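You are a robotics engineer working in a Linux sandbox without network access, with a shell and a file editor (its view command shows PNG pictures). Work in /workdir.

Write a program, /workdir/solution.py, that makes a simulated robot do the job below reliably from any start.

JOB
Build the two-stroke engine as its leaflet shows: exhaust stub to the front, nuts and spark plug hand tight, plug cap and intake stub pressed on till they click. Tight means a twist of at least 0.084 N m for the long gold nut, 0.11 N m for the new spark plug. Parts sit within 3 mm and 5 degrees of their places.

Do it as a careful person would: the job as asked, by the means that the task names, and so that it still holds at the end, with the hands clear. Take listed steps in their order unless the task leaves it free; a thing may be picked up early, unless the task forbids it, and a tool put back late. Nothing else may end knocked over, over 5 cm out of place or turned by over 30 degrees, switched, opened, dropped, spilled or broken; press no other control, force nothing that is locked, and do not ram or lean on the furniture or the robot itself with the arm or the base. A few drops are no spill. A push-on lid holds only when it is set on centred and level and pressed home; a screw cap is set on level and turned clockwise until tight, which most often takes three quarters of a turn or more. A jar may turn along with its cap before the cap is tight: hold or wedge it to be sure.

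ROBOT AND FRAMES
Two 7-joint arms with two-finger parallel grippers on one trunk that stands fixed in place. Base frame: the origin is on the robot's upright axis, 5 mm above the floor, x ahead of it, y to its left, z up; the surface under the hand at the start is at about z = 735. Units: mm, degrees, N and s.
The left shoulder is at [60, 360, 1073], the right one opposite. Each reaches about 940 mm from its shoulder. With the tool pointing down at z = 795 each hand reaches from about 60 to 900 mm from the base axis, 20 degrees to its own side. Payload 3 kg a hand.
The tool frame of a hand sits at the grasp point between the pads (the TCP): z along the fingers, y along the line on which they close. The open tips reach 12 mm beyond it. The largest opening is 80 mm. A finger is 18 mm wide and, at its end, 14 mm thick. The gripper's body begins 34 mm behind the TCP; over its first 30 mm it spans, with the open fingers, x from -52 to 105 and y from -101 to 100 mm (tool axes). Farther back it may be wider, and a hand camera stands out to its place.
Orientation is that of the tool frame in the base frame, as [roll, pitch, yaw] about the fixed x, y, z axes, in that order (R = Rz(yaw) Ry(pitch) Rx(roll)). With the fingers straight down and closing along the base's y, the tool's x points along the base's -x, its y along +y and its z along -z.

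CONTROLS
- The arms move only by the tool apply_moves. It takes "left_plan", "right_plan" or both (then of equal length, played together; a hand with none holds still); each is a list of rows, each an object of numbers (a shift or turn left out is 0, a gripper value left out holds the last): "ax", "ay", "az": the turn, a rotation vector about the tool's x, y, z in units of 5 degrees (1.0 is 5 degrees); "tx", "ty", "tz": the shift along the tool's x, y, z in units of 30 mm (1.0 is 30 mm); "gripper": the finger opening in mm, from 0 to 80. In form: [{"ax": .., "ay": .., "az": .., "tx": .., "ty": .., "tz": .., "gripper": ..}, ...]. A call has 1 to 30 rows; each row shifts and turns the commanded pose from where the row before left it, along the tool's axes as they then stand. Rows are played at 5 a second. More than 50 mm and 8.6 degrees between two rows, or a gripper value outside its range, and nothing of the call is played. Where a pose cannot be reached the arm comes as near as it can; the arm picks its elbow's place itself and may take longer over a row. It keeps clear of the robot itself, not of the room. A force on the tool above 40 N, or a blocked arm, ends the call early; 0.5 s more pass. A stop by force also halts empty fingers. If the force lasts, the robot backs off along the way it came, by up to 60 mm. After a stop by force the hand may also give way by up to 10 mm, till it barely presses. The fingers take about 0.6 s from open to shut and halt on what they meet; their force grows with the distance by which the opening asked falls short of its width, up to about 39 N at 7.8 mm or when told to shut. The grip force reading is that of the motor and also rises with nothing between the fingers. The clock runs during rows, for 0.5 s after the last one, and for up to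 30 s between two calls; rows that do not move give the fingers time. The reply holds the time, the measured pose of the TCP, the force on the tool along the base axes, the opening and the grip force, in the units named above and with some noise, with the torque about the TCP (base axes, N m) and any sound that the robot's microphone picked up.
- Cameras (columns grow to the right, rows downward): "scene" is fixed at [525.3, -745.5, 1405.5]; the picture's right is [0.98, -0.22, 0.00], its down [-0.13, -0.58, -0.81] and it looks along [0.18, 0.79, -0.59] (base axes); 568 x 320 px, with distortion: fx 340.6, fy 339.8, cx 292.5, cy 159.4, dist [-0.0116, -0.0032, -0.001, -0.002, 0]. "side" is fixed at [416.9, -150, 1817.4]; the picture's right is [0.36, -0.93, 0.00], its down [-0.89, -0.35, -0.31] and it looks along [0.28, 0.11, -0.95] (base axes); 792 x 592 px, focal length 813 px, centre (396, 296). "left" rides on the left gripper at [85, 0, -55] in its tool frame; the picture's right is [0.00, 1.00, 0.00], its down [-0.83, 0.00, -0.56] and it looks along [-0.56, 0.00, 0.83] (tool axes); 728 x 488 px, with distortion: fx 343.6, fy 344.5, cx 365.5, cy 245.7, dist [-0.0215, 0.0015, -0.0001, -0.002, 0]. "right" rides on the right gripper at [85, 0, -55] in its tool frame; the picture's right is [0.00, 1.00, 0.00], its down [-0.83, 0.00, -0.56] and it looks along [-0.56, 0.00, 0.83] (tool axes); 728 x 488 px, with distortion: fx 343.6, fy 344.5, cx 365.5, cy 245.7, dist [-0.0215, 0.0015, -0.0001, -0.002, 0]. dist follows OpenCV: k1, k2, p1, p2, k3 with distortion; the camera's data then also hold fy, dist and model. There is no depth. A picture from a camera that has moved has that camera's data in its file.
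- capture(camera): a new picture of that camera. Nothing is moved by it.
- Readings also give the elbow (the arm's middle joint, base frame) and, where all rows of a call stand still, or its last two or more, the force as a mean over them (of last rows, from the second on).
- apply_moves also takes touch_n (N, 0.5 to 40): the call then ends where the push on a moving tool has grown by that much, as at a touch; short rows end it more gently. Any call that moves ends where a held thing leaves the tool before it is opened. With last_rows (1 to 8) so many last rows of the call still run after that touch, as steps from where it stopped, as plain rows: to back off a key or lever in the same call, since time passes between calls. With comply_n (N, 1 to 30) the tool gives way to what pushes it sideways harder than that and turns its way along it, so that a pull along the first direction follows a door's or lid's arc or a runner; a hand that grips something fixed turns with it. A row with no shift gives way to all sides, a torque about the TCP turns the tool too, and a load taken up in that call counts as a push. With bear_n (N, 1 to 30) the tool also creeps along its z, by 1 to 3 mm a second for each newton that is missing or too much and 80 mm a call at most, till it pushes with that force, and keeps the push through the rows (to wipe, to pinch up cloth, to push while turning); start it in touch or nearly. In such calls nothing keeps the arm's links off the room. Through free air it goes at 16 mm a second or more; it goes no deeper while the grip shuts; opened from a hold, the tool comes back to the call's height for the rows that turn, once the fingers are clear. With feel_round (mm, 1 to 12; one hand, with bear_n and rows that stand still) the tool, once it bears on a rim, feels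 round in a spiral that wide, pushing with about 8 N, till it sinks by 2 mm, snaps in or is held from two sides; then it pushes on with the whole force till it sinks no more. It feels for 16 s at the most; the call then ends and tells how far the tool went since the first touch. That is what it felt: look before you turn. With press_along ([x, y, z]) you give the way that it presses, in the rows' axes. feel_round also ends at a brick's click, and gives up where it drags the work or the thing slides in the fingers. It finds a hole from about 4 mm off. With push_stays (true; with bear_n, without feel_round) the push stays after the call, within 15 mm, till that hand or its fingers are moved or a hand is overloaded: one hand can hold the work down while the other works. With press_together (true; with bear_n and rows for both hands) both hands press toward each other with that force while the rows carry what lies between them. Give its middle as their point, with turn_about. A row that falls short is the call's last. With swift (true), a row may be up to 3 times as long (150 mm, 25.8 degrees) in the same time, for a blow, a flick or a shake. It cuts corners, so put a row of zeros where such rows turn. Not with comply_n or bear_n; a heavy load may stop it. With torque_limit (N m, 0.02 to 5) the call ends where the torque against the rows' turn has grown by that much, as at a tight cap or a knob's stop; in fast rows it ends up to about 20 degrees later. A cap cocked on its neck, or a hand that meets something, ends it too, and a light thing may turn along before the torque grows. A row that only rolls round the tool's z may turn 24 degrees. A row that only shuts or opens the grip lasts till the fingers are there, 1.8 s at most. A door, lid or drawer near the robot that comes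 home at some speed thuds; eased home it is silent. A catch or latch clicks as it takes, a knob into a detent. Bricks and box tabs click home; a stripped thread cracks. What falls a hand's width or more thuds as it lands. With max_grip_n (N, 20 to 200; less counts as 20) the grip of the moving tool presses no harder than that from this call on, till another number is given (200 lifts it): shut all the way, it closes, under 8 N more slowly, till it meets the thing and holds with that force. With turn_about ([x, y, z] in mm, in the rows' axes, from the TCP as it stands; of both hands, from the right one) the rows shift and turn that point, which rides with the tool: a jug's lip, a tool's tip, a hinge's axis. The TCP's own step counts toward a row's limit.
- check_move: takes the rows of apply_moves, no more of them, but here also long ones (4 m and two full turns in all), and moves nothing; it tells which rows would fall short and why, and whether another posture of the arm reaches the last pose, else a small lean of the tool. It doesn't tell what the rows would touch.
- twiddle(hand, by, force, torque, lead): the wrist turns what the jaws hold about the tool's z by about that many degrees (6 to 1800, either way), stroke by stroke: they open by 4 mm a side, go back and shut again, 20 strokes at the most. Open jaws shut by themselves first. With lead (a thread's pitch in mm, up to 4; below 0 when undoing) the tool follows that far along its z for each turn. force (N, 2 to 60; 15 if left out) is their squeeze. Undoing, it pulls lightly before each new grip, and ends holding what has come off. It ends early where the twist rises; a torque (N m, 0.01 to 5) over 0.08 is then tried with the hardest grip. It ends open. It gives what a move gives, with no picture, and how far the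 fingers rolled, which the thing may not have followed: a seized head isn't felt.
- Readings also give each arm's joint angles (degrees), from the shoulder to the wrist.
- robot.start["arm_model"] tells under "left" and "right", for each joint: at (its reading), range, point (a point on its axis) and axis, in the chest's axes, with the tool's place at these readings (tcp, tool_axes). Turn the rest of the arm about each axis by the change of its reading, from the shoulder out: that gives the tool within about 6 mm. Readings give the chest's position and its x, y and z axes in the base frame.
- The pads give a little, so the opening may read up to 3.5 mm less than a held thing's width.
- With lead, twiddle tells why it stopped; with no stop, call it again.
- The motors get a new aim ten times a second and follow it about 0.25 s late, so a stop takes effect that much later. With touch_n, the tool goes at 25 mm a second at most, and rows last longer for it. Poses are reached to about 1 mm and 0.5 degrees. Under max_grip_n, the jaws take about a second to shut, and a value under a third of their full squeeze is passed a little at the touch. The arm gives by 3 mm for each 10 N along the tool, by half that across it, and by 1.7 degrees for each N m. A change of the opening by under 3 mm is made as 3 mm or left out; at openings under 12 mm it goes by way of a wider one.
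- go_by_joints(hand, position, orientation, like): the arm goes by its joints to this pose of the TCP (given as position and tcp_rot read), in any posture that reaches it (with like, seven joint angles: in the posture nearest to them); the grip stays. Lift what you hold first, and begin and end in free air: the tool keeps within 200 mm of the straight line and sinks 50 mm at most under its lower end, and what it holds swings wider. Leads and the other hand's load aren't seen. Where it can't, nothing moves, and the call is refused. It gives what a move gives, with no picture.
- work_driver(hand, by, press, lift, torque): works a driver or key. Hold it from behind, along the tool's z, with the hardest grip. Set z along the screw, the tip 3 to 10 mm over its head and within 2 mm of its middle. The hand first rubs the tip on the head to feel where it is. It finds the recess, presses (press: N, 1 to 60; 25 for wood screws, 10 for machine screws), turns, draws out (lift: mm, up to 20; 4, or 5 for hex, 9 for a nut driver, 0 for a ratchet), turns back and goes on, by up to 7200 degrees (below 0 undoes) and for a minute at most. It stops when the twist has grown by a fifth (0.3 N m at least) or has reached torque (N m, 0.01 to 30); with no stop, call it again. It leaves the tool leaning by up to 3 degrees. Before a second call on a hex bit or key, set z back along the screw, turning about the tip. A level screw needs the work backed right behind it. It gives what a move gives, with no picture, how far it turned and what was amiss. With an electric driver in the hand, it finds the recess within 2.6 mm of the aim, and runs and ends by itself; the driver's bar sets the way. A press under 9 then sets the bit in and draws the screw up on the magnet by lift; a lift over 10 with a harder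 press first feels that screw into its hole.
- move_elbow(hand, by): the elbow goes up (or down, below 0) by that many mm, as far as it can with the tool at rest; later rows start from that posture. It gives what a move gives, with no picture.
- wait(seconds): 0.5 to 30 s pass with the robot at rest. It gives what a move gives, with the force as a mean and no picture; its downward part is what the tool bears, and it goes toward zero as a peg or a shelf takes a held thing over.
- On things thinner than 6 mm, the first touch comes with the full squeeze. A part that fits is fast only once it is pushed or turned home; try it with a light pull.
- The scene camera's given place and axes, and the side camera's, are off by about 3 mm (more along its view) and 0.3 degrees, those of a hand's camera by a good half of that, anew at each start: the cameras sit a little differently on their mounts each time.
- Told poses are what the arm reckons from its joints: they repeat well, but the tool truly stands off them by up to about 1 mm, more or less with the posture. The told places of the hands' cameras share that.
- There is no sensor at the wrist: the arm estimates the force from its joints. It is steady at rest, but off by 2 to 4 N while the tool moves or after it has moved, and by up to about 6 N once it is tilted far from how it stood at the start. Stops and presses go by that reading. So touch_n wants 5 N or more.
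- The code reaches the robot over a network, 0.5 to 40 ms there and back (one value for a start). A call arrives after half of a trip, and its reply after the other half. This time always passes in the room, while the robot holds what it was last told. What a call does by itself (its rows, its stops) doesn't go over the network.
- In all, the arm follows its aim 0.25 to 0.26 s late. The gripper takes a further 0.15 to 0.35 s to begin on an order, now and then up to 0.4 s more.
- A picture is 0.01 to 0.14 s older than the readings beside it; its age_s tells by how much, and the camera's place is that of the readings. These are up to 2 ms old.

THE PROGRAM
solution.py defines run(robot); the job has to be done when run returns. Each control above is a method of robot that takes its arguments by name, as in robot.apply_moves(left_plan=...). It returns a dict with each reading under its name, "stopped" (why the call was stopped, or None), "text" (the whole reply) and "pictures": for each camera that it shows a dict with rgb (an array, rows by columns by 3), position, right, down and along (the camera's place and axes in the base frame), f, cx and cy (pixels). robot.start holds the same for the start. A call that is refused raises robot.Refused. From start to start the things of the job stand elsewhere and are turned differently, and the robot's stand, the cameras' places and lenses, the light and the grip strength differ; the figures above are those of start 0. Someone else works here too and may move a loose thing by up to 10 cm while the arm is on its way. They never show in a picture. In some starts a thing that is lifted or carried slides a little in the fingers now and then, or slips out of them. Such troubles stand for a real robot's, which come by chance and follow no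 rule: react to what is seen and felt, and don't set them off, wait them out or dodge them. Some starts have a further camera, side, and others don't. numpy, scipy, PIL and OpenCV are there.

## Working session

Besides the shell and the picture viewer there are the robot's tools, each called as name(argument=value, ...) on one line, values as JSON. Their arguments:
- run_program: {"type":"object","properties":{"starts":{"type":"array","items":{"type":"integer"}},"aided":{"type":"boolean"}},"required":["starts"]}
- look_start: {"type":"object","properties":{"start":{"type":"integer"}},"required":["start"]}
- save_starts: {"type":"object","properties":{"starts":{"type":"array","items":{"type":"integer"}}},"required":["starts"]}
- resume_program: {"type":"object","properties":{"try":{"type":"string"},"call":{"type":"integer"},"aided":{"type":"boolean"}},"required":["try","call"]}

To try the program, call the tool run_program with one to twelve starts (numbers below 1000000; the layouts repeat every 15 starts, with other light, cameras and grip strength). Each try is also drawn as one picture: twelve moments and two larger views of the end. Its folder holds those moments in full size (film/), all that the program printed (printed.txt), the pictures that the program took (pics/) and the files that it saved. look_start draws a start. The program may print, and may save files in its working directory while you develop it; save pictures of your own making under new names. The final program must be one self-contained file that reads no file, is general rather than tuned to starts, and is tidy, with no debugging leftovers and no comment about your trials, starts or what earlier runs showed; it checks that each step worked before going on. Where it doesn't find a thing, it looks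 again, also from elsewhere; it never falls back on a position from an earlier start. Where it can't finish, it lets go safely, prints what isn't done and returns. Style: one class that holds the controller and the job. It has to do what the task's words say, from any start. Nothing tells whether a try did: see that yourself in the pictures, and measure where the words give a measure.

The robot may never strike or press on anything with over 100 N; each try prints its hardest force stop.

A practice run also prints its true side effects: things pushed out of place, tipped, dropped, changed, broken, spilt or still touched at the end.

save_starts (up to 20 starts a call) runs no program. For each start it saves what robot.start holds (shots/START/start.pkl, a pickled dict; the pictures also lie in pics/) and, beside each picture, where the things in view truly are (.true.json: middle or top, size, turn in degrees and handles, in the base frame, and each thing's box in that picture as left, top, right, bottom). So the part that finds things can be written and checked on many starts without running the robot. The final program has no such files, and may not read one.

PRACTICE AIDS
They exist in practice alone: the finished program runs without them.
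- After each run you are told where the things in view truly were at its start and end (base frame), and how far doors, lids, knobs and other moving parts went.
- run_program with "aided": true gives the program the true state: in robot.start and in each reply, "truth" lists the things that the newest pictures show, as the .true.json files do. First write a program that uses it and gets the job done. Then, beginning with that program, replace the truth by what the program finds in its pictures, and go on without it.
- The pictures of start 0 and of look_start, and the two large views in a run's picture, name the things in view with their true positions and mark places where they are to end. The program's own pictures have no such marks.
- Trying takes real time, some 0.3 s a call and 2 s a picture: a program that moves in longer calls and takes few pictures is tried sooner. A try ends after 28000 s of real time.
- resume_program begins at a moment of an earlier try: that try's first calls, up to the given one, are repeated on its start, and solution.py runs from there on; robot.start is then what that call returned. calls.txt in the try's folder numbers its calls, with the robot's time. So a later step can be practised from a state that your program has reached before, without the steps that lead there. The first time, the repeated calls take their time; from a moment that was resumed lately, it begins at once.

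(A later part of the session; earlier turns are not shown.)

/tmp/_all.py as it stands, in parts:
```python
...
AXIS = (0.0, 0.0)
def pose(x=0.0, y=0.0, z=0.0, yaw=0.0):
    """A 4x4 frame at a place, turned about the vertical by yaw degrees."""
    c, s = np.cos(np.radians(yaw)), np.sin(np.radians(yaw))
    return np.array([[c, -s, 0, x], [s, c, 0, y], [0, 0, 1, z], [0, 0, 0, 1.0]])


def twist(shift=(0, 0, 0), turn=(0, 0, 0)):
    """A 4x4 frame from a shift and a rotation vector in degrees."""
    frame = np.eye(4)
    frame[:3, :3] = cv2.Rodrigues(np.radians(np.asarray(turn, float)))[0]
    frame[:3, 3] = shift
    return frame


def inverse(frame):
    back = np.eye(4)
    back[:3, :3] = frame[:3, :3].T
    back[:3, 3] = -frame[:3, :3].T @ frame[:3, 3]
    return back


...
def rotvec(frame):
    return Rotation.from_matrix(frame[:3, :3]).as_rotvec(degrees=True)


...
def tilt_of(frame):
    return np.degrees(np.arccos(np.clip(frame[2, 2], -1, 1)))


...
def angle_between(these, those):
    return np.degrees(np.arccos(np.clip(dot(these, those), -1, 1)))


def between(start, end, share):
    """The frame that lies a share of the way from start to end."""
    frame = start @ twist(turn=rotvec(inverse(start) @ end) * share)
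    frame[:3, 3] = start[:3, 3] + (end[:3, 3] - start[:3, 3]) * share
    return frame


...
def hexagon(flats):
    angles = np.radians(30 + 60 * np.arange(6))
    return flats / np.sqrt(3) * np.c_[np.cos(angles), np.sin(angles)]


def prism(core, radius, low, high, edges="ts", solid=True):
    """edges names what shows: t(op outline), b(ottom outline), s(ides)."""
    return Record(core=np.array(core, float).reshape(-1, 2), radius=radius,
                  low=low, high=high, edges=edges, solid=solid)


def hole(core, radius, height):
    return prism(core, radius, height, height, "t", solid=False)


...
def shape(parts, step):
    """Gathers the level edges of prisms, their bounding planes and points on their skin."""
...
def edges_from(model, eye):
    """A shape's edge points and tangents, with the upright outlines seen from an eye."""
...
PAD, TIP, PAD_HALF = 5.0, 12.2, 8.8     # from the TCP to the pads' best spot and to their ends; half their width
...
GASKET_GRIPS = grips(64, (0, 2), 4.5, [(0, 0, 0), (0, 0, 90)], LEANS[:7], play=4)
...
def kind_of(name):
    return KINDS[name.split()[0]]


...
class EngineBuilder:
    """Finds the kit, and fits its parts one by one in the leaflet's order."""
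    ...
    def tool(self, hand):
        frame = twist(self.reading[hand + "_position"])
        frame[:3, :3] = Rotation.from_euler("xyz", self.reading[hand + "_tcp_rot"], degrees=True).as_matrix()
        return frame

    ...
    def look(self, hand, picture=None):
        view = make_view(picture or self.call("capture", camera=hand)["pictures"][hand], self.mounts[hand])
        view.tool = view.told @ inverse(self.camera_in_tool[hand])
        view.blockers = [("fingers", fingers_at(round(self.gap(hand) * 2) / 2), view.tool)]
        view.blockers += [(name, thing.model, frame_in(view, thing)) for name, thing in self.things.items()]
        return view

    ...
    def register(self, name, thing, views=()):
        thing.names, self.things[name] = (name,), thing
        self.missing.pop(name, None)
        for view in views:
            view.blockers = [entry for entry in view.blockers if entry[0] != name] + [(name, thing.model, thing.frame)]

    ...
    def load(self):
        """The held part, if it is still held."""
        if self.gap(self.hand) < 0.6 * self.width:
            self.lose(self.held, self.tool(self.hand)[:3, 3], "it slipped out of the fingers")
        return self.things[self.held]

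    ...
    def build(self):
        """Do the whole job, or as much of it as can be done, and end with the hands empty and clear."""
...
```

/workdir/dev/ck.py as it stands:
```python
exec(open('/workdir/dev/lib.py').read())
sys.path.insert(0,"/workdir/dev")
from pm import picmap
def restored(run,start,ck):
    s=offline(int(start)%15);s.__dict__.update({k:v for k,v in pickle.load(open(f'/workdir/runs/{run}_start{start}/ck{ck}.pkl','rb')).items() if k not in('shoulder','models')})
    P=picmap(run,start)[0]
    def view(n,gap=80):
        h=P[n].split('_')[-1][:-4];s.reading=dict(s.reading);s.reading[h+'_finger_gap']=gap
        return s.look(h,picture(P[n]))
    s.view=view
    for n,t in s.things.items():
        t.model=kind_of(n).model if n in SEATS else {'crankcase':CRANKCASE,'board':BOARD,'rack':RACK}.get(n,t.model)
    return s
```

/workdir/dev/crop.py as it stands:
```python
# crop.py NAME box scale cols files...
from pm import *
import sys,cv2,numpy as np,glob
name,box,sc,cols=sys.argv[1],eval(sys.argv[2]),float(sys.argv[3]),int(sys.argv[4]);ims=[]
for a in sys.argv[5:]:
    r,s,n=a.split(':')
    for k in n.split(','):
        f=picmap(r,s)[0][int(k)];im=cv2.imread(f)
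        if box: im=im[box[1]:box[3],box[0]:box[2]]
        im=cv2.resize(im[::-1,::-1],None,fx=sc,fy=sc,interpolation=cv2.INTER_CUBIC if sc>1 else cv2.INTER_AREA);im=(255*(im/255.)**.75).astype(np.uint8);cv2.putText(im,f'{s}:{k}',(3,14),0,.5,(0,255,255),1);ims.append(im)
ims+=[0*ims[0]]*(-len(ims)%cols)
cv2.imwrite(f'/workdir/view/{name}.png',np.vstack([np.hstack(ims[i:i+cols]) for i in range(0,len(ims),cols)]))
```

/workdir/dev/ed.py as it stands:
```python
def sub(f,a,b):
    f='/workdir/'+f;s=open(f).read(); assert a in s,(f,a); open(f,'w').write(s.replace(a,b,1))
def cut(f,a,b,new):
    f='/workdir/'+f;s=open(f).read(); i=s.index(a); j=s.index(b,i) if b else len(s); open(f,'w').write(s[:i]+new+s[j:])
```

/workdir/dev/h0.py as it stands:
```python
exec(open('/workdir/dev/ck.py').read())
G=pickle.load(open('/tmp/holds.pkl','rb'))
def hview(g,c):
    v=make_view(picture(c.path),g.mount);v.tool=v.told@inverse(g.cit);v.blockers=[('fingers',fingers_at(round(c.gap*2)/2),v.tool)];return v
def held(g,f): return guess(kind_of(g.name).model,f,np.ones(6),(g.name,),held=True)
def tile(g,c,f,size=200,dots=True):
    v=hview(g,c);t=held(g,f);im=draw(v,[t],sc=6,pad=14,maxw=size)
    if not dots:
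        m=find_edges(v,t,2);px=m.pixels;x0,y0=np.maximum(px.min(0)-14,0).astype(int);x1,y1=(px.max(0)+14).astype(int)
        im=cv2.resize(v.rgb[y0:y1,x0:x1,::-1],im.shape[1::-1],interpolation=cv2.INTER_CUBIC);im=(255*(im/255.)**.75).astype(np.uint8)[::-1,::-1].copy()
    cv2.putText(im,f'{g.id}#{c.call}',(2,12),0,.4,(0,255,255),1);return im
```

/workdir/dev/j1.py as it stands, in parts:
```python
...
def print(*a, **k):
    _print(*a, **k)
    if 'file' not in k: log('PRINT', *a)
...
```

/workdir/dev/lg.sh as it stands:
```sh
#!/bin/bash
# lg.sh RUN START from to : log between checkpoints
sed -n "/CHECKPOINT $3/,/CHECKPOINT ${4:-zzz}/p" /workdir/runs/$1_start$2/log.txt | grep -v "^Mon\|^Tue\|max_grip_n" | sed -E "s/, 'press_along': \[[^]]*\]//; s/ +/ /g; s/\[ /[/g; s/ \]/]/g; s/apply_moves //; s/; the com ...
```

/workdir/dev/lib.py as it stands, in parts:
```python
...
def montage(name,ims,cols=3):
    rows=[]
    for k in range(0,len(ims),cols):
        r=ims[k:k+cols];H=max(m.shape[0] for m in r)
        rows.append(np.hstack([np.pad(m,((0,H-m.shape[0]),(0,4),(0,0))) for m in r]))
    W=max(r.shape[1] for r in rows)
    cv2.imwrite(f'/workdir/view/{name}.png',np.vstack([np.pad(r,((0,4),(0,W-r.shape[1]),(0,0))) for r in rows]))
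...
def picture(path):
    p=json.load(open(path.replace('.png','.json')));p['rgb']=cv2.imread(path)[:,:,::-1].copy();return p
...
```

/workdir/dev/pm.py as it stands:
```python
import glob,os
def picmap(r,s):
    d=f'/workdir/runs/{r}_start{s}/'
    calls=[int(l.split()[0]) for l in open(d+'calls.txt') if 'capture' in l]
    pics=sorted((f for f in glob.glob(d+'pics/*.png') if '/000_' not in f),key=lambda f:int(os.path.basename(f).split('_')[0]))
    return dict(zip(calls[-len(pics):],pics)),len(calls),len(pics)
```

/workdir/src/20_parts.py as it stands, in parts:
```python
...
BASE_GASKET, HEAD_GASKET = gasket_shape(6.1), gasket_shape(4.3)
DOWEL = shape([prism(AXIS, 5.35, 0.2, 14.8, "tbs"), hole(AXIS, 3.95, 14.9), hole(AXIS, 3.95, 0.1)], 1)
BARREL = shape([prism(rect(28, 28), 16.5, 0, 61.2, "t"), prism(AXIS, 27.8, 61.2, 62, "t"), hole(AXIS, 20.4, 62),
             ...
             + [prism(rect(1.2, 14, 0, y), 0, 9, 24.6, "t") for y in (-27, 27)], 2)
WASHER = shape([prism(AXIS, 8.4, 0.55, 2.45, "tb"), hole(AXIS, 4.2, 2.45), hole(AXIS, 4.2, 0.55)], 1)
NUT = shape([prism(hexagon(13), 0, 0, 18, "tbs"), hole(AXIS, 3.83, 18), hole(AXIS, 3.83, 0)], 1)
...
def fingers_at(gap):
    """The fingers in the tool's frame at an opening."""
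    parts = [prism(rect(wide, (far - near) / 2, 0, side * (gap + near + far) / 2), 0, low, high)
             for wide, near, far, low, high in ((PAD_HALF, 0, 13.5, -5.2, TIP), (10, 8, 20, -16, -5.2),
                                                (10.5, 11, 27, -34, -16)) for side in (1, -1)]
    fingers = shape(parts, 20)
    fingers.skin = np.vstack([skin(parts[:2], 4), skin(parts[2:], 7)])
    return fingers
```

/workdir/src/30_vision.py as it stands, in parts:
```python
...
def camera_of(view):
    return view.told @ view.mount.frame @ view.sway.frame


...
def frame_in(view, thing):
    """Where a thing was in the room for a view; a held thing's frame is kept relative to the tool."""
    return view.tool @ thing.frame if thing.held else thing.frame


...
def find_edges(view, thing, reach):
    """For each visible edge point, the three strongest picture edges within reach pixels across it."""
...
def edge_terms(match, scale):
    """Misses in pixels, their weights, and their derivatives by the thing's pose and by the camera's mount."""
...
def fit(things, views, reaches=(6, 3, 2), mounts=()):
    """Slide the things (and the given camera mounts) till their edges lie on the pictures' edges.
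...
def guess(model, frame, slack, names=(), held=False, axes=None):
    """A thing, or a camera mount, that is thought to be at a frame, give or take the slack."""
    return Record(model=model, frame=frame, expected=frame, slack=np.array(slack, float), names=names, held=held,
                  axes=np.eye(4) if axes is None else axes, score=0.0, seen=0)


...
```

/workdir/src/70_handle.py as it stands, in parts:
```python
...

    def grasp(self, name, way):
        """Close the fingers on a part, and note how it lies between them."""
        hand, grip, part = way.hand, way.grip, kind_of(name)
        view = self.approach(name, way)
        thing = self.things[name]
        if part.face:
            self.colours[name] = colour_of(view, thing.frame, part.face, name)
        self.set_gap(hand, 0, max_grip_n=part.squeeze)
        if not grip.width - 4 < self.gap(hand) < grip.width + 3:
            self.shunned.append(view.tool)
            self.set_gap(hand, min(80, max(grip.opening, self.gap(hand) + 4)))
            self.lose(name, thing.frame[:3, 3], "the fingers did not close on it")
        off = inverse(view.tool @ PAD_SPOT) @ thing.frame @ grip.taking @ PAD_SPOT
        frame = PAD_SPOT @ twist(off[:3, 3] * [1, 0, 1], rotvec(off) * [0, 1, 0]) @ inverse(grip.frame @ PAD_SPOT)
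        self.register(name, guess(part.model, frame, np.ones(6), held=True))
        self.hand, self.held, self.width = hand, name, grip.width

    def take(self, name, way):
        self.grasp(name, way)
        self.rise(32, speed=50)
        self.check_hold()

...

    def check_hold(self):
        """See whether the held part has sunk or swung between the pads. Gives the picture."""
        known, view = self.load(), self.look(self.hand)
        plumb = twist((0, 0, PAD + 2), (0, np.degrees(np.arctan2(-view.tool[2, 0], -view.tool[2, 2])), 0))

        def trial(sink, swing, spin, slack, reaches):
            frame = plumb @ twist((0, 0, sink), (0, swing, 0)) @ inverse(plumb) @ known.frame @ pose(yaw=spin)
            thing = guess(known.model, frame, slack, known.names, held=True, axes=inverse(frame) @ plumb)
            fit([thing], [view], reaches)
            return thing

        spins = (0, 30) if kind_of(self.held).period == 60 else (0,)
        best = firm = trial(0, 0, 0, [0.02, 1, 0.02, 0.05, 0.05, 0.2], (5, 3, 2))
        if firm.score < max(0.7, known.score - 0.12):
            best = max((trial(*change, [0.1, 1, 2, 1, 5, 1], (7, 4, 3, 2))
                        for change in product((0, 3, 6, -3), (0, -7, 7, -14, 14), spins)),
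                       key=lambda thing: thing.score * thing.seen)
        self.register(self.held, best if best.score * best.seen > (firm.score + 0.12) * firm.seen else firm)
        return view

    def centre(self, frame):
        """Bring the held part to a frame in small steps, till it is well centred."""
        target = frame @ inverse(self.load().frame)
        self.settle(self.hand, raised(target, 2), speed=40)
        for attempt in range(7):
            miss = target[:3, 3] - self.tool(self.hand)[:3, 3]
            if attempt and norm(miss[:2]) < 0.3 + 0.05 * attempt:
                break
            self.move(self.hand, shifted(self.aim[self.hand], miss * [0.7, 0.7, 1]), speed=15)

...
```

View /workdir/view/a.png

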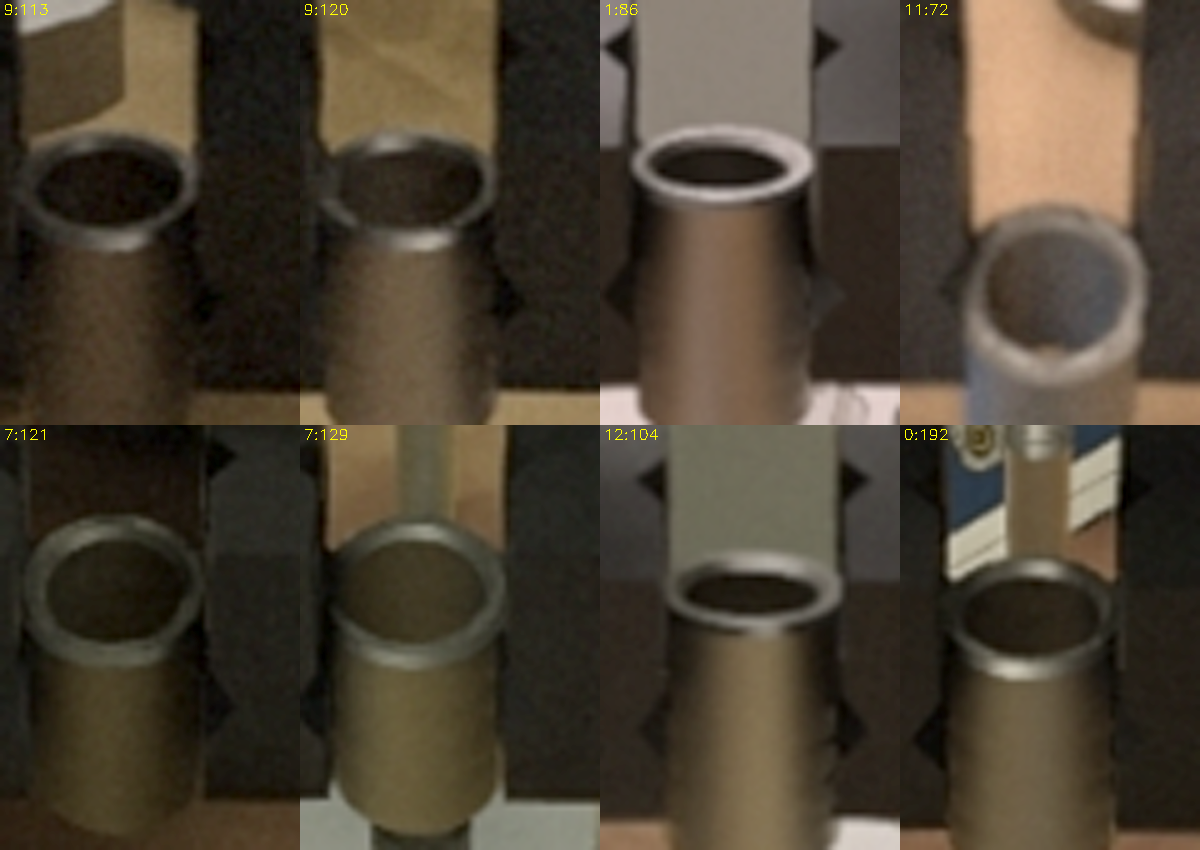

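```bash
cd /workdir && export OMP_NUM_THREADS=1; cat >> dev/h0.py <<'E'
def plumb_of(view): return twist((0, 0, PAD + 2), (0, np.degrees(np.arctan2(-view.tool[2, 0], -view.tool[2, 2])), 0))
def helddims(word,build,dims,free):
    items=[]
    for g in G:
        if g.name.split()[0]!=word or g.checks[0].loose: continue
        for c in g.checks:
            if c.loose: break
            v=hview(g,c);items.append((v,guess(None,g.prior,[.05,.5,.4,.05,.05,.2],(g.name,),True,inverse(g.prior)@plumb_of(v))))
    for it in range(7):
        M=build(Record(**dims));alts=[build(Record(**{**dims,k:dims[k]+1e-4})) for k in free];A=np.eye(len(free))*3;b=np.zeros(len(free))
        for v,t in items:
            t.model=M;fit([t],[v],(3,2));m=find_edges(v,t,2)
            if not m: continue
            miss,w,J,_=edge_terms(m,1.0);eye=inverse(inverse(camera_of(v))@frame_in(v,t))[:3,3];P=edges_from(M,eye)[0]
            idx=np.argmin(((m.points[:,None]-P[None])**2).sum(2),1)
            D=np.array([((Q-P)[idx]*J[:,:3]).sum(1)/1e-4 if (Q:=edges_from(a,eye)[0]).shape==P.shape else 0*miss for a in alts]).T
            A+=(D.T*w)@D;b+=(D.T*w)@miss
        if it in(0,6): print(word,len(items),{k:round(float(dims[k]),2) for k in free},'score',np.percentile([t.score for v,t in items],[5,25,50]),'sink',np.percentile([(t.frame-t.expected)[2,3] for v,t in items],[10,50,90]))
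        for k,d in zip(free,1.5*np.linalg.solve(A,b)): dims[k]+=d
E
cat > /tmp/a.py <<'E'
exec(open('/workdir/dev/h0.py').read())
helddims('dowel',lambda d:shape([prism(AXIS,d.r,d.e,15-d.e,'tbs'),hole(AXIS,d.ri,15-d.ei),hole(AXIS,d.ri,d.ei)],1),dict(r=5.35,e=.2,ri=3.95,ei=.1),['r','e','ri'])
helddims('dowel',lambda d:shape([prism(AXIS,5.3,1,14,'s'),hole(AXIS,d.r,15-d.e),hole(AXIS,d.rb,d.eb),hole(AXIS,d.ri,15-d.ei)],1),dict(r=5.35,e=.2,rb=5.35,eb=.2,ri=3.95,ei=.1),['r','e','rb','eb','ri','ei'])
helddims('washer',lambda d:shape([prism(AXIS,d.r,d.a,d.b,'tb'),hole(AXIS,d.ri,d.b),hole(AXIS,d.ri,d.a)],1),dict(r=8.4,a=.55,b=2.45,ri=4.2),['r','a','b','ri'])
helddims('nut',lambda d:shape([prism(hexagon(d.f),0,d.e,18-d.e,'tbs'),hole(AXIS,d.ri,18-d.e),hole(AXIS,d.ri,d.e)],1),dict(f=13,e=0,ri=3.83),['f','e','ri'])
E
python3 /tmp/a.py
```

```text
dowel 44 {'r': 5.35, 'e': 0.2, 'ri': 3.95} score [0.59 0.75 0.79] sink [-0.11 -0.02  0.14]Traceback (most recent call last):
  File "/tmp/a.py", line 2, in <module>
    helddims('dowel',lambda d:shape([prism(AXIS,d.r,d.e,15-d.e,'tbs'),hole(AXIS,d.ri,15-d.ei),hole(AXIS,d.ri,d.ei)],1),dict(r=5.35,e=.2,ri=3.95,ei=.1),['r','e','ri'])
    ~~~~~~~~^^^^^^^^^^^^^^^^^^^^^^^^^^^^^^^^^^^^^^^^^^^^^^^^^^^^^^^^^^^^^^^^^^^^^^^^^^^^^^^^^^^^^^^^^^^^^^^^^^^^^^^^^^^^^^^^^^^^^^^^^^^^^^^^^^^^^^^^^^^^^^^^^^^^^^^^^^
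  File "<string>", line 21, in helddims
  File "/tmp/a.py", line 2, in <lambda>
    helddims('dowel',lambda d:shape([prism(AXIS,d.r,d.e,15-d.e,'tbs'),hole(AXIS,d.ri,15-d.ei),hole(AXIS,d.ri,d.ei)],1),dict(r=5.35,e=.2,ri=3.95,ei=.1),['r','e','ri'])
                              ~~~~~^^^^^^^^^^^^^^^^^^^^^^^^^^^^^^^^^^^^^^^^^^^^^^^^^^^^^^^^^^^^^^^^^^^^^^^^^^^^^^^^^^^
  File "/tmp/_all.py", line 201, in shape
    skins = [skin([part], 10) for part in parts if part.solid]
             ~~~~^^^^^^^^^^^^
  File "/tmp/_all.py", line 178, in skin
    rim = np.vstack([outline(part, spacing)[0]] + [part.core] * (part.radius == 0))
                                                  ~~~~~~~~~~~~^~~~~~~~~~~~~~~~~~~~
TypeError: can't multiply sequence by non-int of type 'numpy.bool'
```

```bash
cd /workdir && export OMP_NUM_THREADS=1; sed -i 's/dims\[k\]+=d$/dims[k]+=float(d)/' dev/h0.py; python3 /tmp/a.py 2>&1 | tail -12
```

```text
dowel 44 {'r': 5.35, 'e': 0.2, 'ri': 3.95} score [0.59 0.75 0.79] sink [-0.11 -0.02  0.14]
dowel 44 {'r': 5.37, 'e': 0.31, 'ri': 3.79} score [0.69 0.76 0.82] sink [-0.22 -0.04  0.2 ]
dowel 44 {'r': 5.35, 'e': 0.2, 'rb': 5.35, 'eb': 0.2, 'ri': 3.95, 'ei': 0.1} score [0.59 0.75 0.79] sink [-0.11 -0.02  0.14]
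dowel 44 {'r': 5.44, 'e': 0.2, 'rb': 5.45, 'eb': 0.62, 'ri': 3.78, 'ei': 0.21} score [0.66 0.77 0.82] sink [-0.16 -0.    0.27]
washer 86 {'r': 8.4, 'a': 0.55, 'b': 2.45, 'ri': 4.2} score [0.61 0.69 0.78] sink [-0.1   0.03  0.11]
washer 86 {'r': 8.48, 'a': 0.68, 'b': 2.39, 'ri': 4.0} score [0.63 0.72 0.8 ] sink [-0.1   0.04  0.12]
nut 72 {'f': 13.0, 'e': 0.0, 'ri': 3.83} score [0.78 0.87 0.93] sink [-0.02  0.01  0.09]
nut 72 {'f': 12.95, 'e': 0.01, 'ri': 3.85} score [0.79 0.88 0.93] sink [-0.03  0.    0.07]
```

```bash
cd /workdir && export OMP_NUM_THREADS=1; python3 - <<'E'
exec(open('dev/ed.py').read())
sub('src/20_parts.py','prism(AXIS, 5.35, 0.2, 14.8, "tbs"), hole(AXIS, 3.95, 14.9), hole(AXIS, 3.95, 0.1)','prism(AXIS, 5.4, 0.35, 14.65, "tbs"), hole(AXIS, 3.8, 14.8), hole(AXIS, 3.8, 0.2)')
sub('src/20_parts.py','prism(AXIS, 8.4, 0.55, 2.45, "tb"), hole(AXIS, 4.2, 2.45), hole(AXIS, 4.2, 0.55)','prism(AXIS, 8.45, 0.6, 2.4, "tb"), hole(AXIS, 4.1, 2.4), hole(AXIS, 4.1, 0.6)')
E
cat > dev/h1.py <<'E'
# all trials for true and perturbed priors
exec(open('/workdir/dev/h0.py').read())
from multiprocessing import Pool
def feats(t,v):
    m=find_edges(v,t,2)
    if not m: return np.zeros(4)
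    miss,w,_,_=edge_terms(m,0.8);cl=np.clip(2-np.abs(miss)/.8,0,1);tr=w*(1+(miss/.8)**2)**2
    return np.array([len(cl),cl.sum(),(cl*tr).sum(),w.sum()])
def job(a):
    gi,ci,seed=a;g=G[gi];c=g.checks[ci];view=hview(g,c);plumb=plumb_of(view);part=kind_of(g.name);rng=np.random.default_rng(gi*100+ci*7+seed)
    def trial(f,sink,swing,spin,slack,reaches):
        frame=plumb@twist((0,0,sink),(0,swing,0))@inverse(plumb)@f@pose(yaw=spin)
        t=guess(part.model,frame,slack,(g.name,),True,inverse(frame)@plumb);fit([t],[view],reaches);return Record(frame=t.frame,f=feats(t,view),start=(sink,swing,spin))
    FIRM=[0.02,1,0.02,0.05,0.05,0.2]
    truth=trial(g.prior,0,0,0,FIRM,(5,3,2)).frame
    d=(rng.uniform(.7,8),rng.normal(0,5).clip(-12,12)) if seed else (0,0)
    prior=plumb@inverse(twist((0,0,d[0]),(0,d[1],0)))@inverse(plumb)@truth
    t0=time.time()
    T=[trial(prior,0,0,0,FIRM,(4,2))]+[trial(prior,*ch,0,[0.1,.5,1,.5,2,.5],(5,3,2)) for ch in product((0,2,4,6,8,-2),(0,-5,5,-10,10))]
    return Record(gi=gi,ci=ci,name=g.name.split()[0],id=f'{g.id}#{c.call}',d=d,truth=truth,prior=prior,plumb=plumb,T=T,dt=time.time()-t0)
J=[];seen={}
for gi,g in enumerate(G):
    for ci,c in enumerate(g.checks):
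        if f'{g.id}#{c.call}' in('027:2#159','028:0#100','028:0#324','028:0#477','028:11#132','028:11#631','028:3#303'): break
        if ci<3: J+=[(gi,ci,0),(gi,ci,1)]
with Pool(2) as p: R=p.map(job,J,8)
pickle.dump(R,open('/tmp/trials.pkl','wb'));print(len(R),np.mean([r.dt for r in R]))
E
time python3 dev/h1.py
```

```text
multiprocessing.pool.RemoteTraceback: 
"""
Traceback (most recent call last):
  File "/workdir/dev/h1.py", line 16, in job
    d=(rng.uniform(.7,8),rng.normal(0,5).clip(-12,12)) if seed else (0,0)
                         ^^^^^^^^^^^^^^^^^^^^
AttributeError: 'float' object has no attribute 'clip'
"""

The above exception was the direct cause of the following exception:

Traceback (most recent call last):
  File "/workdir/dev/h1.py", line 26, in <module>
    with Pool(2) as p: R=p.map(job,J,8)
                         ~~~~~^^^^^^^^^
AttributeError: 'float' object has no attribute 'clip'

real	0m17.454s
user	0m33.886s
sys	0m0.298s
```

```bash
cd /workdir && export OMP_NUM_THREADS=1; sed -i 's/rng.normal(0,5).clip(-12,12)/np.clip(rng.normal(0,5),-12,12)/' dev/h1.py; time python3 dev/h1.py 2>&1 | tail -3
cat > dev/h2.py <<'E'
exec(open('/workdir/dev/lib.py').read())
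R=pickle.load(open('/tmp/trials.pkl','rb'))
for r in R:
    for t in r.T:
        d=inverse(r.plumb)@t.frame@inverse(r.prior)@r.plumb;t.sink,t.swing,t.side=d[2,3],rotvec(d)[1],d[0,3]
        e=inverse(r.truth)@t.frame;t.lat,t.ver,t.ang=norm(e[:2,3]),abs(e[2,3]),tilt_of(e)
def ev(label,key,margin,verbose=False):
    out={}
    for r in R:
        b=max(r.T[1:],key=lambda t:key(t,r));b=b if key(b,r)>key(r.T[0],r)+margin else r.T[0]
        bad=b.lat>2 or b.ver>2 or b.ang>7;meh=b.lat>.8 or b.ver>1 or b.ang>3.5
        o=out.setdefault(bool(r.d[0]),[]);o.append((bad,meh))
        if verbose and (bad or (meh and not r.d[0])): print('  ',r.id,r.name,np.round(r.d,1),f'got {b.sink:.1f} {b.swing:.1f} err {b.lat:.1f} {b.ver:.1f} {b.ang:.1f} key {key(b,r):.2f} firm {key(r.T[0],r):.2f}')
    print(label,{k:(len(v),np.sum(v,0).tolist()) for k,v in out.items()})
E
cat > /tmp/a.py <<'E'
exec(open('/workdir/dev/h2.py').read())
for k in (1,2,3):
  for pen in (0,.03,.06):
    for m in (.02,.05,.1):
        ev(f'mean{k} pen {pen} m {m}',lambda t,r:t.f[k]/(t.f[0]+10)-pen*(t.swing/12)**2,m)
E
python3 /tmp/a.py
```

```text
864 0.26128982807751056
mean1 pen 0 m 0.02 {False: (432, [10, 39]), True: (432, [15, 62])}
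mean1 pen 0 m 0.05 {False: (432, [9, 31]), True: (432, [15, 62])}
mean1 pen 0 m 0.1 {False: (432, [3, 19]), True: (432, [15, 62])}
mean1 pen 0.03 m 0.02 {False: (432, [6, 34]), True: (432, [12, 62])}
mean1 pen 0.03 m 0.05 {False: (432, [3, 24]), True: (432, [12, 62])}
mean1 pen 0.03 m 0.1 {False: (432, [1, 18]), True: (432, [13, 62])}
mean1 pen 0.06 m 0.02 {False: (432, [5, 33]), True: (432, [12, 60])}
mean1 pen 0.06 m 0.05 {False: (432, [3, 24]), True: (432, [12, 60])}
mean1 pen 0.06 m 0.1 {False: (432, [1, 18]), True: (432, [13, 60])}
mean2 pen 0 m 0.02 {False: (432, [7, 34]), True: (432, [14, 63])}
mean2 pen 0 m 0.05 {False: (432, [5, 24]), True: (432, [15, 63])}
mean2 pen 0 m 0.1 {False: (432, [2, 18]), True: (432, [15, 64])}
mean2 pen 0.03 m 0.02 {False: (432, [5, 32]), True: (432, [13, 68])}
mean2 pen 0.03 m 0.05 {False: (432, [2, 20]), True: (432, [14, 68])}
mean2 pen 0.03 m 0.1 {False: (432, [1, 16]), True: (432, [14, 69])}
mean2 pen 0.06 m 0.02 {False: (432, [3, 30]), True: (432, [15, 68])}
mean2 pen 0.06 m 0.05 {False: (432, [1, 20]), True: (432, [16, 68])}
mean2 pen 0.06 m 0.1 {False: (432, [0, 16]), True: (432, [16, 69])}
mean3 pen 0 m 0.02 {False: (432, [16, 44]), True: (432, [21, 67])}
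mean3 pen 0 m 0.05 {False: (432, [9, 33]), True: (432, [21, 67])}
mean3 pen 0 m 0.1 {False: (432, [6, 25]), True: (432, [21, 69])}
mean3 pen 0.03 m 0.02 {False: (432, [11, 39]), True: (432, [21, 65])}
mean3 pen 0.03 m 0.05 {False: (432, [7, 31]), True: (432, [21, 65])}
mean3 pen 0.03 m 0.1 {False: (432, [6, 25]), True: (432, [19, 65])}
mean3 pen 0.06 m 0.02 {False: (432, [6, 33]), True: (432, [21, 66])}
mean3 pen 0.06 m 0.05 {False: (432, [4, 28]), True: (432, [21, 66])}
mean3 pen 0.06 m 0.1 {False: (432, [2, 21]), True: (432, [19, 66])}
real	2m3.984s
user	4m2.761s
sys	0m1.159s
```

```bash
cd /workdir && export OMP_NUM_THREADS=1; cat > /tmp/a.py <<'E'
exec(open('/workdir/dev/h2.py').read())
ev('x',lambda t,r:t.f[1]/(t.f[0]+10)-.04*(t.swing/12)**2-.1*(t.side/.5)**2,.12,True)
E
python3 /tmp/a.py
```

```text
   028:0#159 dowel [0 0] got 0.7 7.9 err 1.6 0.7 7.9 key 0.53 firm 0.26
   028:0#163 dowel [0 0] got 1.1 3.5 err 0.7 1.1 3.5 key 0.54 firm 0.24
   028:0#163 dowel [1.2 0.8] got 1.9 8.2 err 1.3 0.7 7.3 key 0.52 firm 0.18
   028:11#206 dowel [0 0] got -0.5 0.2 err 0.9 0.5 0.3 key 0.66 firm 0.33
   028:11#313 copper [ 7. -3.] got 0.7 6.1 err 0.7 6.3 9.1 key 0.61 firm 0.21
   028:11#816 plug [4.9 2.7] got -0.0 0.0 err 1.7 5.0 2.7 key 0.46 firm 0.46
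   028:14#481 washer [0 0] got 1.1 -0.6 err 1.4 1.1 0.6 key 0.68 firm 0.29
   028:14#520 washer [ 6.4 -2. ] got 8.0 9.6 err 0.5 1.7 11.6 key 0.57 firm 0.22
   028:14#545 nut [0 0] got 1.3 -0.7 err 0.2 1.3 0.7 key 0.84 firm 0.22
   028:14#548 nut [0 0] got 1.2 -0.9 err 0.1 1.2 0.9 key 0.84 firm 0.21
   028:3#78 reed [0 0] got -0.1 -0.9 err 0.9 0.1 1.0 key 0.87 firm 0.67
   028:3#444 washer [0 0] got -2.0 3.6 err 0.2 1.9 3.6 key 0.68 firm 0.26
   028:3#448 washer [0 0] got -1.8 3.4 err 0.1 1.8 3.4 key 0.71 firm 0.30
   028:3#451 washer [0 0] got -1.8 3.0 err 0.2 1.8 3.0 key 0.72 firm 0.29
   028:3#813 reed [ 7.  -2.7] got 1.5 4.6 err 2.8 5.8 7.3 key 0.81 firm 0.26
   028:7#72 dowel [3.1 0.9] got 3.4 8.3 err 0.8 0.2 7.4 key 0.64 firm 0.12
   028:7#81 dowel [ 1.  -0.3] got 1.1 7.7 err 1.3 0.0 8.0 key 0.60 firm 0.32
   028:7#238 copper [4.4 8.5] got 0.0 0.0 err 0.4 4.4 8.5 key 0.16 firm 0.16
   028:7#252 copper [4.2 4.7] got -0.0 0.0 err 0.1 4.2 4.7 key 0.17 firm 0.17
   028:7#751 stub [  1.4 -10.1] got 2.3 -4.3 err 2.5 0.7 5.7 key 0.50 firm 0.14
   028:9#214 copper [0 0] got -1.4 0.2 err 0.1 1.4 0.9 key 0.68 firm 0.40
   028:9#218 copper [0 0] got -1.3 0.2 err 0.2 1.3 0.8 key 0.67 firm 0.35
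   028:9#222 copper [0 0] got -1.3 0.3 err 0.2 1.3 0.9 key 0.70 firm 0.32
   028:9#552 plug [3.5 4.2] got 3.3 -2.0 err 3.7 0.4 6.2 key 0.57 firm 0.41
   028:9#676 stub [0 0] got -1.3 -0.3 err 0.1 1.2 0.4 key 0.61 firm 0.23
   028:9#680 stub [0 0] got -1.2 -0.8 err 0.4 1.2 0.9 key 0.60 firm 0.26
   028:9#688 stub [0 0] got -1.2 -1.7 err 0.9 1.2 1.7 key 0.63 firm 0.29
x {False: (432, [1, 16]), True: (432, [11, 44])}
```

```bash
cd /workdir && export OMP_NUM_THREADS=1; python3 - <<'E'
exec(open('dev/ed.py').read())
cut('src/70_handle.py','    def check_hold(self):','    def centre(self, frame):','''    def check_hold(self):
        """See whether the held part has sunk or swung between the pads. Gives the picture."""
        known, view = self.load(), self.look(self.hand)
        now, before = plumb_in(view.tool), known.frame @ known.axes

        def trial(plumb, sink, swing, spin, slack):
            frame = plumb @ twist((0, 0, sink), (0, swing, 0)) @ inverse(plumb) @ known.frame @ pose(yaw=spin)
            thing = guess(known.model, frame, slack, known.names, held=True, axes=inverse(frame) @ plumb)
            fit([thing], [view], (5, 3, 2))
            change = inverse(plumb) @ thing.frame @ inverse(known.frame @ pose(yaw=spin)) @ plumb
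            thing.merit = (thing.score * thing.seen / (thing.seen + 10)
                           - (rotvec(change)[1] / 60) ** 2 - (change[0, 3] / 1.6) ** 2)
            return thing

        best = firm = trial(now, 0, 0, 0, [0.02, 1, 0.02, 0.05, 0.05, 0.2])
        if firm.merit < 0.7:
            shares = np.linspace(0, 1, 1 + round(angle_between(now[:3, 2], before[:3, 2]) / 25))
            starts = product([between(now, before, share) for share in shares], range(-2, 11, 2), range(-10, 11, 5),
                             (0, 20, 40) if kind_of(self.held).lead else (0,))
            best = max((trial(*start, [0.1, 0.5, 1, 0.5, 2, 1]) for start in starts), key=lambda thing: thing.merit)
        self.register(self.held, best if best.merit > firm.merit + 0.12 else firm)
        return view

''')
sub('src/70_handle.py','''        self.register(name, guess(part.model, frame, np.ones(6), held=True))
        self.hand, self.held, self.width = hand, name, grip.width

    def take(self, name, way):
        self.grasp(name, way)
''','''        self.register(name, guess(part.model, frame, np.ones(6), held=True, axes=inverse(frame) @ plumb_in(view.tool)))
        self.hand, self.held, self.width = hand, name, grip.width
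''')
sub('src/70_handle.py','''    def grasp(self, name, way):
        """Close the fingers on a part, and note how it lies between them."""''','''    def take(self, name, way):
        """Close the fingers on a part, note how it lies between them, and lift it."""''')
sub('src/20_parts.py','''    return fingers
''','''    return fingers


def plumb_in(tool):
    """The frame between the pads whose z runs the way that a held part would sink."""
    return twist((0, 0, PAD + 2), (0, np.degrees(np.arctan2(-tool[2, 0], -tool[2, 2])), 0))
''')
E
cat > /tmp/a.py <<'E'
exec(open('/workdir/dev/h0.py').read())
ims=[]
for g in G:
    s=EngineBuilder.__new__(EngineBuilder);s.things={};s.missing={};s.held=g.name;s.hand=g.hand
    s.register(g.name,guess(kind_of(g.name).model,g.prior,np.ones(6),held=True,axes=inverse(g.prior)@plumb_in(hview(g,g.checks[0]).tool)))
    s.load=lambda:s.things[g.name]
    for c in g.checks:
        s.look=lambda h:hview(g,c);f=s.load().frame;v=s.check_hold();t=s.load();p=plumb_in(v.tool);d=inverse(p)@t.frame@inverse(f)@p
        if norm(d[[0,2],3])>.9 or norm(rotvec(d))>2.5 or t.score<.45: print(g.id,c.call,g.name,d[:3,3].round(1),rotvec(d).round(0),round(t.score,2));ims.append(tile(g,c,t.frame,150))
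montage('a',ims,9)
E
python3 /tmp/a.py
```

```text
023:5 322 washer 4 [-0.   0.1 -0.1] [-0. -3. -0.] 0.79
023:8 94 dowel 2 [-0.1 -0.1  1.1] [ 0.  2. -0.] 0.73
027:2 159 dowel 2 [ 0.  -0.3  2.3] [ 0.  1. -0.] 0.86
028:0 100 dowel 1 [-0.   0.  -1.7] [ 0.  1. -0.] 0.64
028:0 159 dowel 2 [-0.  -0.5  0.7] [-0.  8.  0.] 0.65
028:0 324 head [-0.  0.  7.] [ 0.  0. -0.] 0.9
028:0 477 nut 1 [-0.1 -0.   2.4] [ 0.  0. -0.] 0.9
028:11 132 dowel 1 [-0.1  0.2  5.6] [-0. -1.  0.] 0.67
028:11 515 washer 2 [ 0.1  0.2 -1. ] [-0.  2.  0.] 0.78
028:11 631 nut 1 [-0.3  0.   4.9] [-0. -2.  0.] 0.83
028:12 93 dowel 1 [-0.   0.6  0.5] [-0.  3.  0.] 0.79
028:14 481 washer 4 [-0.  -0.   1.1] [-0. -1. -0.] 0.78
028:14 545 nut 1 [-0.1  0.   1.3] [-0. -1. -0.] 0.93
028:3 303 copper [-0.4 -0.5 -3. ] [-1. -2. -1.] 0.41
028:3 309 copper [ 0. -0.  0.] [-0.  0. -0.] 0.43
028:3 313 copper [0. 0. 0.] [-0.  0.  0.] 0.44
028:3 444 washer 4 [-0.1 -0.2 -1.8] [0. 3. 0.] 0.8
028:7 238 copper [-0.  -0.7 -0. ] [ 0. -0. -0.] 0.12
028:7 242 copper [-0.   0.1 -0. ] [ 0.  0. -0.] 0.16
028:7 252 copper [-0.   0.4  0. ] [ 0.  0. -0.] 0.15
028:9 214 copper [-0.1  0.1 -1.5] [-1.  0. -1.] 0.71
```

View /workdir/view/a.png

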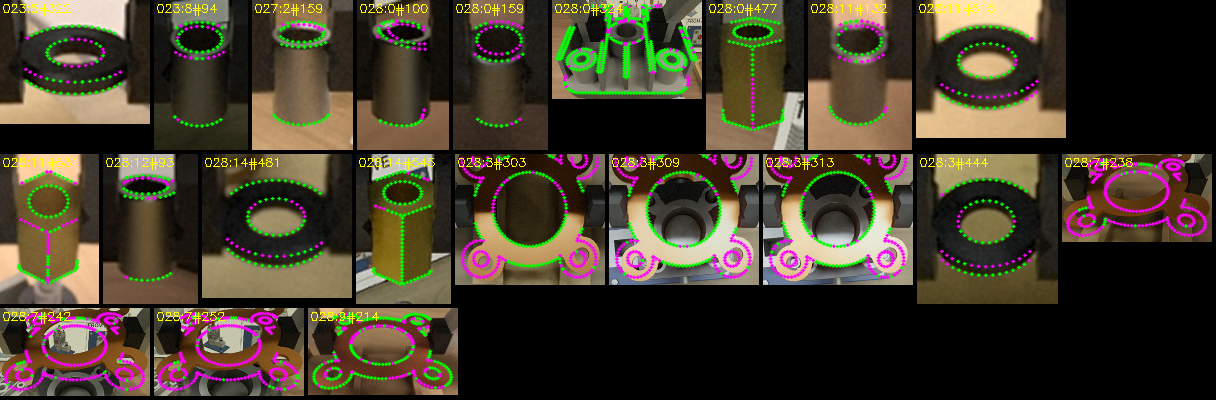

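```bash
cd /workdir && W=170 dev/lg.sh 028 7 "CHECKPOINT copper" "CHECKPOINT head"; W=170 dev/lg.sh 028 3 "CHECKPOINT copper" "CHECKPOINT head" | head -8; cd dev; python3 - <<'E'
from pm import *
for s,a in((7,238),(3,303)): print([c for c in picmap('028',str(s))[0] if a-12<c<=a])
E
```

```text
[228, 232, 234, 238]
[293, 296, 299, 303]
```

```bash
cd /workdir && cat dev/lg.sh; grep -A9 "CHECKPOINT copper" runs/028_start7/log.txt | cut -c1-170;  grep -A6 "CHECKPOINT copper" runs/028_start3/log.txt | cut -c1-170; cd dev; python3 crop.py a "(164,230,564,488)" 1 3 028:7:232,234,238 028:3:296,299,303
```

```text
#!/bin/bash
# lg.sh RUN START from to : log between checkpoints
sed -n "/CHECKPOINT $3/,/CHECKPOINT ${4:-zzz}/p" /workdir/runs/$1_start$2/log.txt | grep -v "^Mon\|^Tue\|max_grip_n" | sed -E "s/, 'press_along': \[[^]]*\]//; s/ +/ /g; s/\[ /[/g; s/ \]/]/g; s/apply_moves //; s/; the commanded pose is now the measured one//; s/stopped in row/row/; s/ \((left|right) hand\)//; s/'//g" | cut -c1-${W:-210}
CHECKPOINT copper call 221 clock 348.6
Mon Jan  4 05:40:28 2027
PLAN copper left c0 det0 tilt 0 grip 0 w64 yaw -166 turn 42 span 565 open 76 0s
  #225 joints left [-25. -33.  -0. 136.  -0.  78. -10.] [ 1. -0. -1.  0. -0. -0.  0.]
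 at [673.38 549.24 749.22] yaw -74.68 tilt 0.01 score 0.88 n 939 
  #235 apply_moves left {'max_grip_n': 20} p[673.2, 549.8, 759.3] F[-0.6, -0.5, 1.3] gap 63.0/18.3 
 hold #238 [ 0.11 -0.85 -5.49] r[  0.01   1.43 -91.33] 0.25/286 LOOSE 62.6
 hold #242 [ 0.1  -0.87 -5.48] r[ -0.05   1.46 -91.12] 0.27/287 firm 62.6
 hold #252 [ 0.09 -0.92 -5.47] r[ -0.05   1.46 -91.05] 0.24/287 firm 62.6
 line_up ('[  0.05   0.19 154.84] r[-0.    0.   -0.03]', 'drop 8.2')
CHECKPOINT copper call 289 clock 440.1
Mon Jan  4 05:42:58 2027
PLAN copper left c12 det0 tilt 35 grip 35 w64 yaw -8 turn -138 span 698 open 76 0s
 at [921.67 260.26 763.06] yaw 82.25 tilt 0.01 score 0.83 n 917 turn err 15.3
  #300 apply_moves left {'max_grip_n': 20} p[919.0, 260.7, 771.4] F[-0.2, -2.2, -1.6] gap 62.9/21.3 
 hold #303 [ 2.19 -0.42 -6.04] r[ 28.77 -29.27 -81.13] 0.86/249 LOOSE 62.9
  #305 joints left [   7.   65.    0.   64.    1.   17. -182.] [-0.  0.  0.  0. -1.  0.  1.]
```

View /workdir/view/a.png

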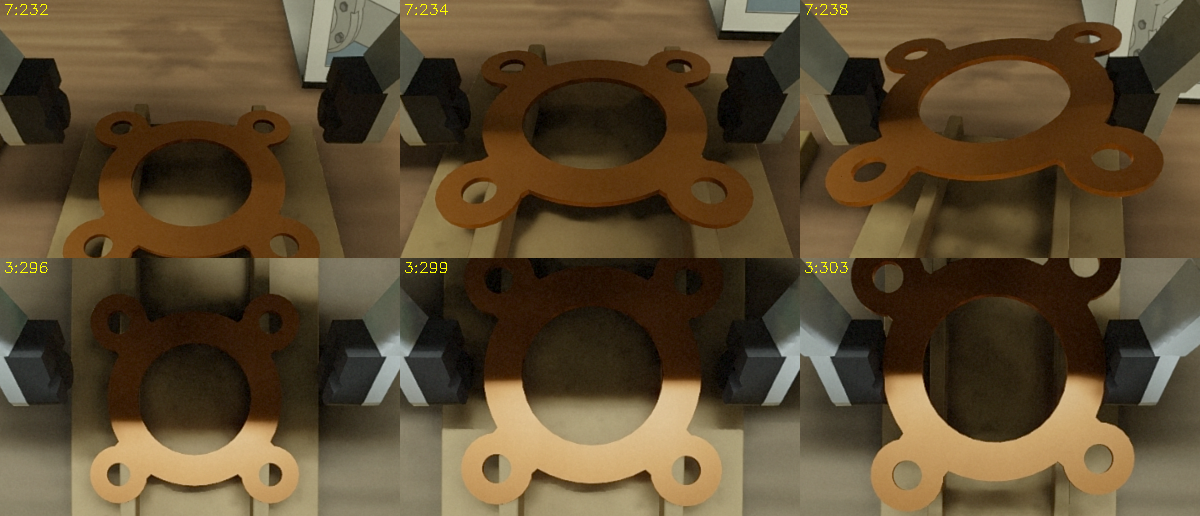

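```bash
cd /workdir && export OMP_NUM_THREADS=1; python3 - <<'E'
exec(open('dev/ed.py').read())
cut('src/70_handle.py','    def check_hold(self):','    def centre(self, frame):','''    def check_hold(self):
        """See whether the held part has sunk or swung between the pads. Gives the picture."""
        known, view, part = self.load(), self.look(self.hand), kind_of(self.held)
        now, before = plumb_in(view.tool), known.frame @ known.axes

        def trial(plumb, sink, swing, roll, spin, slack):
            frame = plumb @ twist((0, 0, sink), (roll, swing, 0)) @ inverse(plumb) @ known.frame @ pose(yaw=spin)
            thing = guess(known.model, frame, slack, known.names, held=True, axes=inverse(frame) @ plumb)
            fit([thing], [view], (9, 5, 3, 2)[int(known.model.radius < 50):])
            change = inverse(plumb) @ thing.frame @ inverse(known.frame @ pose(yaw=spin)) @ plumb
            thing.merit = (thing.score * thing.seen / (thing.seen + 10)
                           - (rotvec(change)[1] / 60) ** 2 - (change[0, 3] / slack[0] / 16) ** 2)
            return thing

        best = firm = trial(now, 0, 0, 0, 0, [0.02, 1, 0.02, 0.05, 0.05, 0.2])
        if firm.merit < 0.7:
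            shares = np.linspace(0, 1, 1 + round(angle_between(now[:3, 2], before[:3, 2]) / 25))
            starts = product([between(now, before, share) for share in shares], range(-2, 11, 2), range(-10, 11, 5),
                             (0, -7, 7) if part.face else (0,), (0, 20, 40) if part.lead else (0,))
            slack = [0.4 if part.face else 0.1, 0.5, 1, 0.5, 2, 1]
            best = max((trial(*start, slack) for start in starts), key=lambda thing: thing.merit)
        self.register(self.held, best if best.merit > firm.merit + 0.12 else firm)
        return view

''')
E
python3 /tmp/a.py
```

```text
023:5 322 washer 4 [ 0.1  0.1 -0.1] [-0. -3.  0.] 0.79
023:8 94 dowel 2 [-0.1 -0.1  1.1] [ 0.  2. -0.] 0.73
027:2 159 dowel 2 [ 0.  -0.3  2.3] [ 0.  1. -0.] 0.86
028:0 100 dowel 1 [-0.   0.  -1.7] [ 0.  1. -0.] 0.64
028:0 159 dowel 2 [-0.  -0.5  0.7] [-0.  8.  0.] 0.65
028:0 324 head [-0.  0.  7.] [ 0.  0. -0.] 0.9
028:0 477 nut 1 [-0.1 -0.   2.4] [ 0.  0. -0.] 0.9
028:11 132 dowel 1 [-0.1  0.2  5.6] [-0. -1.  0.] 0.67
028:11 631 nut 1 [-0.3  0.   4.9] [-0. -2.  0.] 0.83
028:12 93 dowel 1 [-0.   0.6  0.5] [-0.  3.  0.] 0.79
028:14 481 washer 4 [-0.4 -0.   1.5] [-0. -1. -0.] 0.79
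028:14 545 nut 1 [-0.1  0.   1.3] [-0. -1. -0.] 0.93
028:3 303 copper [-0.4 -0.2 -1.9] [ 5. -2. -3.] 0.42
028:3 309 copper [-0.  -0.3 -0.8] [-6. -0. -2.] 0.87
028:3 444 washer 4 [-0.6 -0.2 -1.2] [0. 3. 0.] 0.8
028:7 238 copper [-0.  -0.7 -0. ] [ 0. -0. -0.] 0.12
028:7 242 copper [-0.   0.1 -0. ] [ 0.  0. -0.] 0.16
028:7 252 copper [-0.   0.4  0. ] [ 0.  0. -0.] 0.15
028:9 214 copper [-0.1  0.  -1.4] [-1.  0. -1.] 0.71
```

```bash
cd /workdir && export OMP_NUM_THREADS=1; python3 - <<'E'
exec(open('dev/ed.py').read())
sub('src/70_handle.py','(9, 5, 3, 2)[int(known.model.radius < 50):]','(10, 6, 3, 2) if gasket else (5, 3, 2)')
sub('src/70_handle.py','(0, -7, 7) if part.face','(0, -7, 7) if gasket')
sub('src/70_handle.py','0.4 if part.face','0.5 if gasket')
sub('src/70_handle.py','known.frame @ known.axes\n','known.frame @ known.axes\n        gasket = part.grips is GASKET_GRIPS     # the closing pads may tip it or turn it\n')
E
python3 /tmp/a.py | grep -E "copper|green"
```

```text
028:3 303 copper [-0.5 -0.6 -2.7] [-1. -3. -6.] 0.86
028:7 238 copper [ 0.  -0.5  0. ] [ 0. -0. -0.] 0.14
028:7 242 copper [ 0.6 -0.  -4.4] [ 6. -4.  2.] 0.32
028:7 252 copper [-1.4  0.5 -2.3] [-0.  6.  2.] 0.85
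028:9 214 copper [-0.1  0.  -1.4] [-1.  0. -1.] 0.72
```

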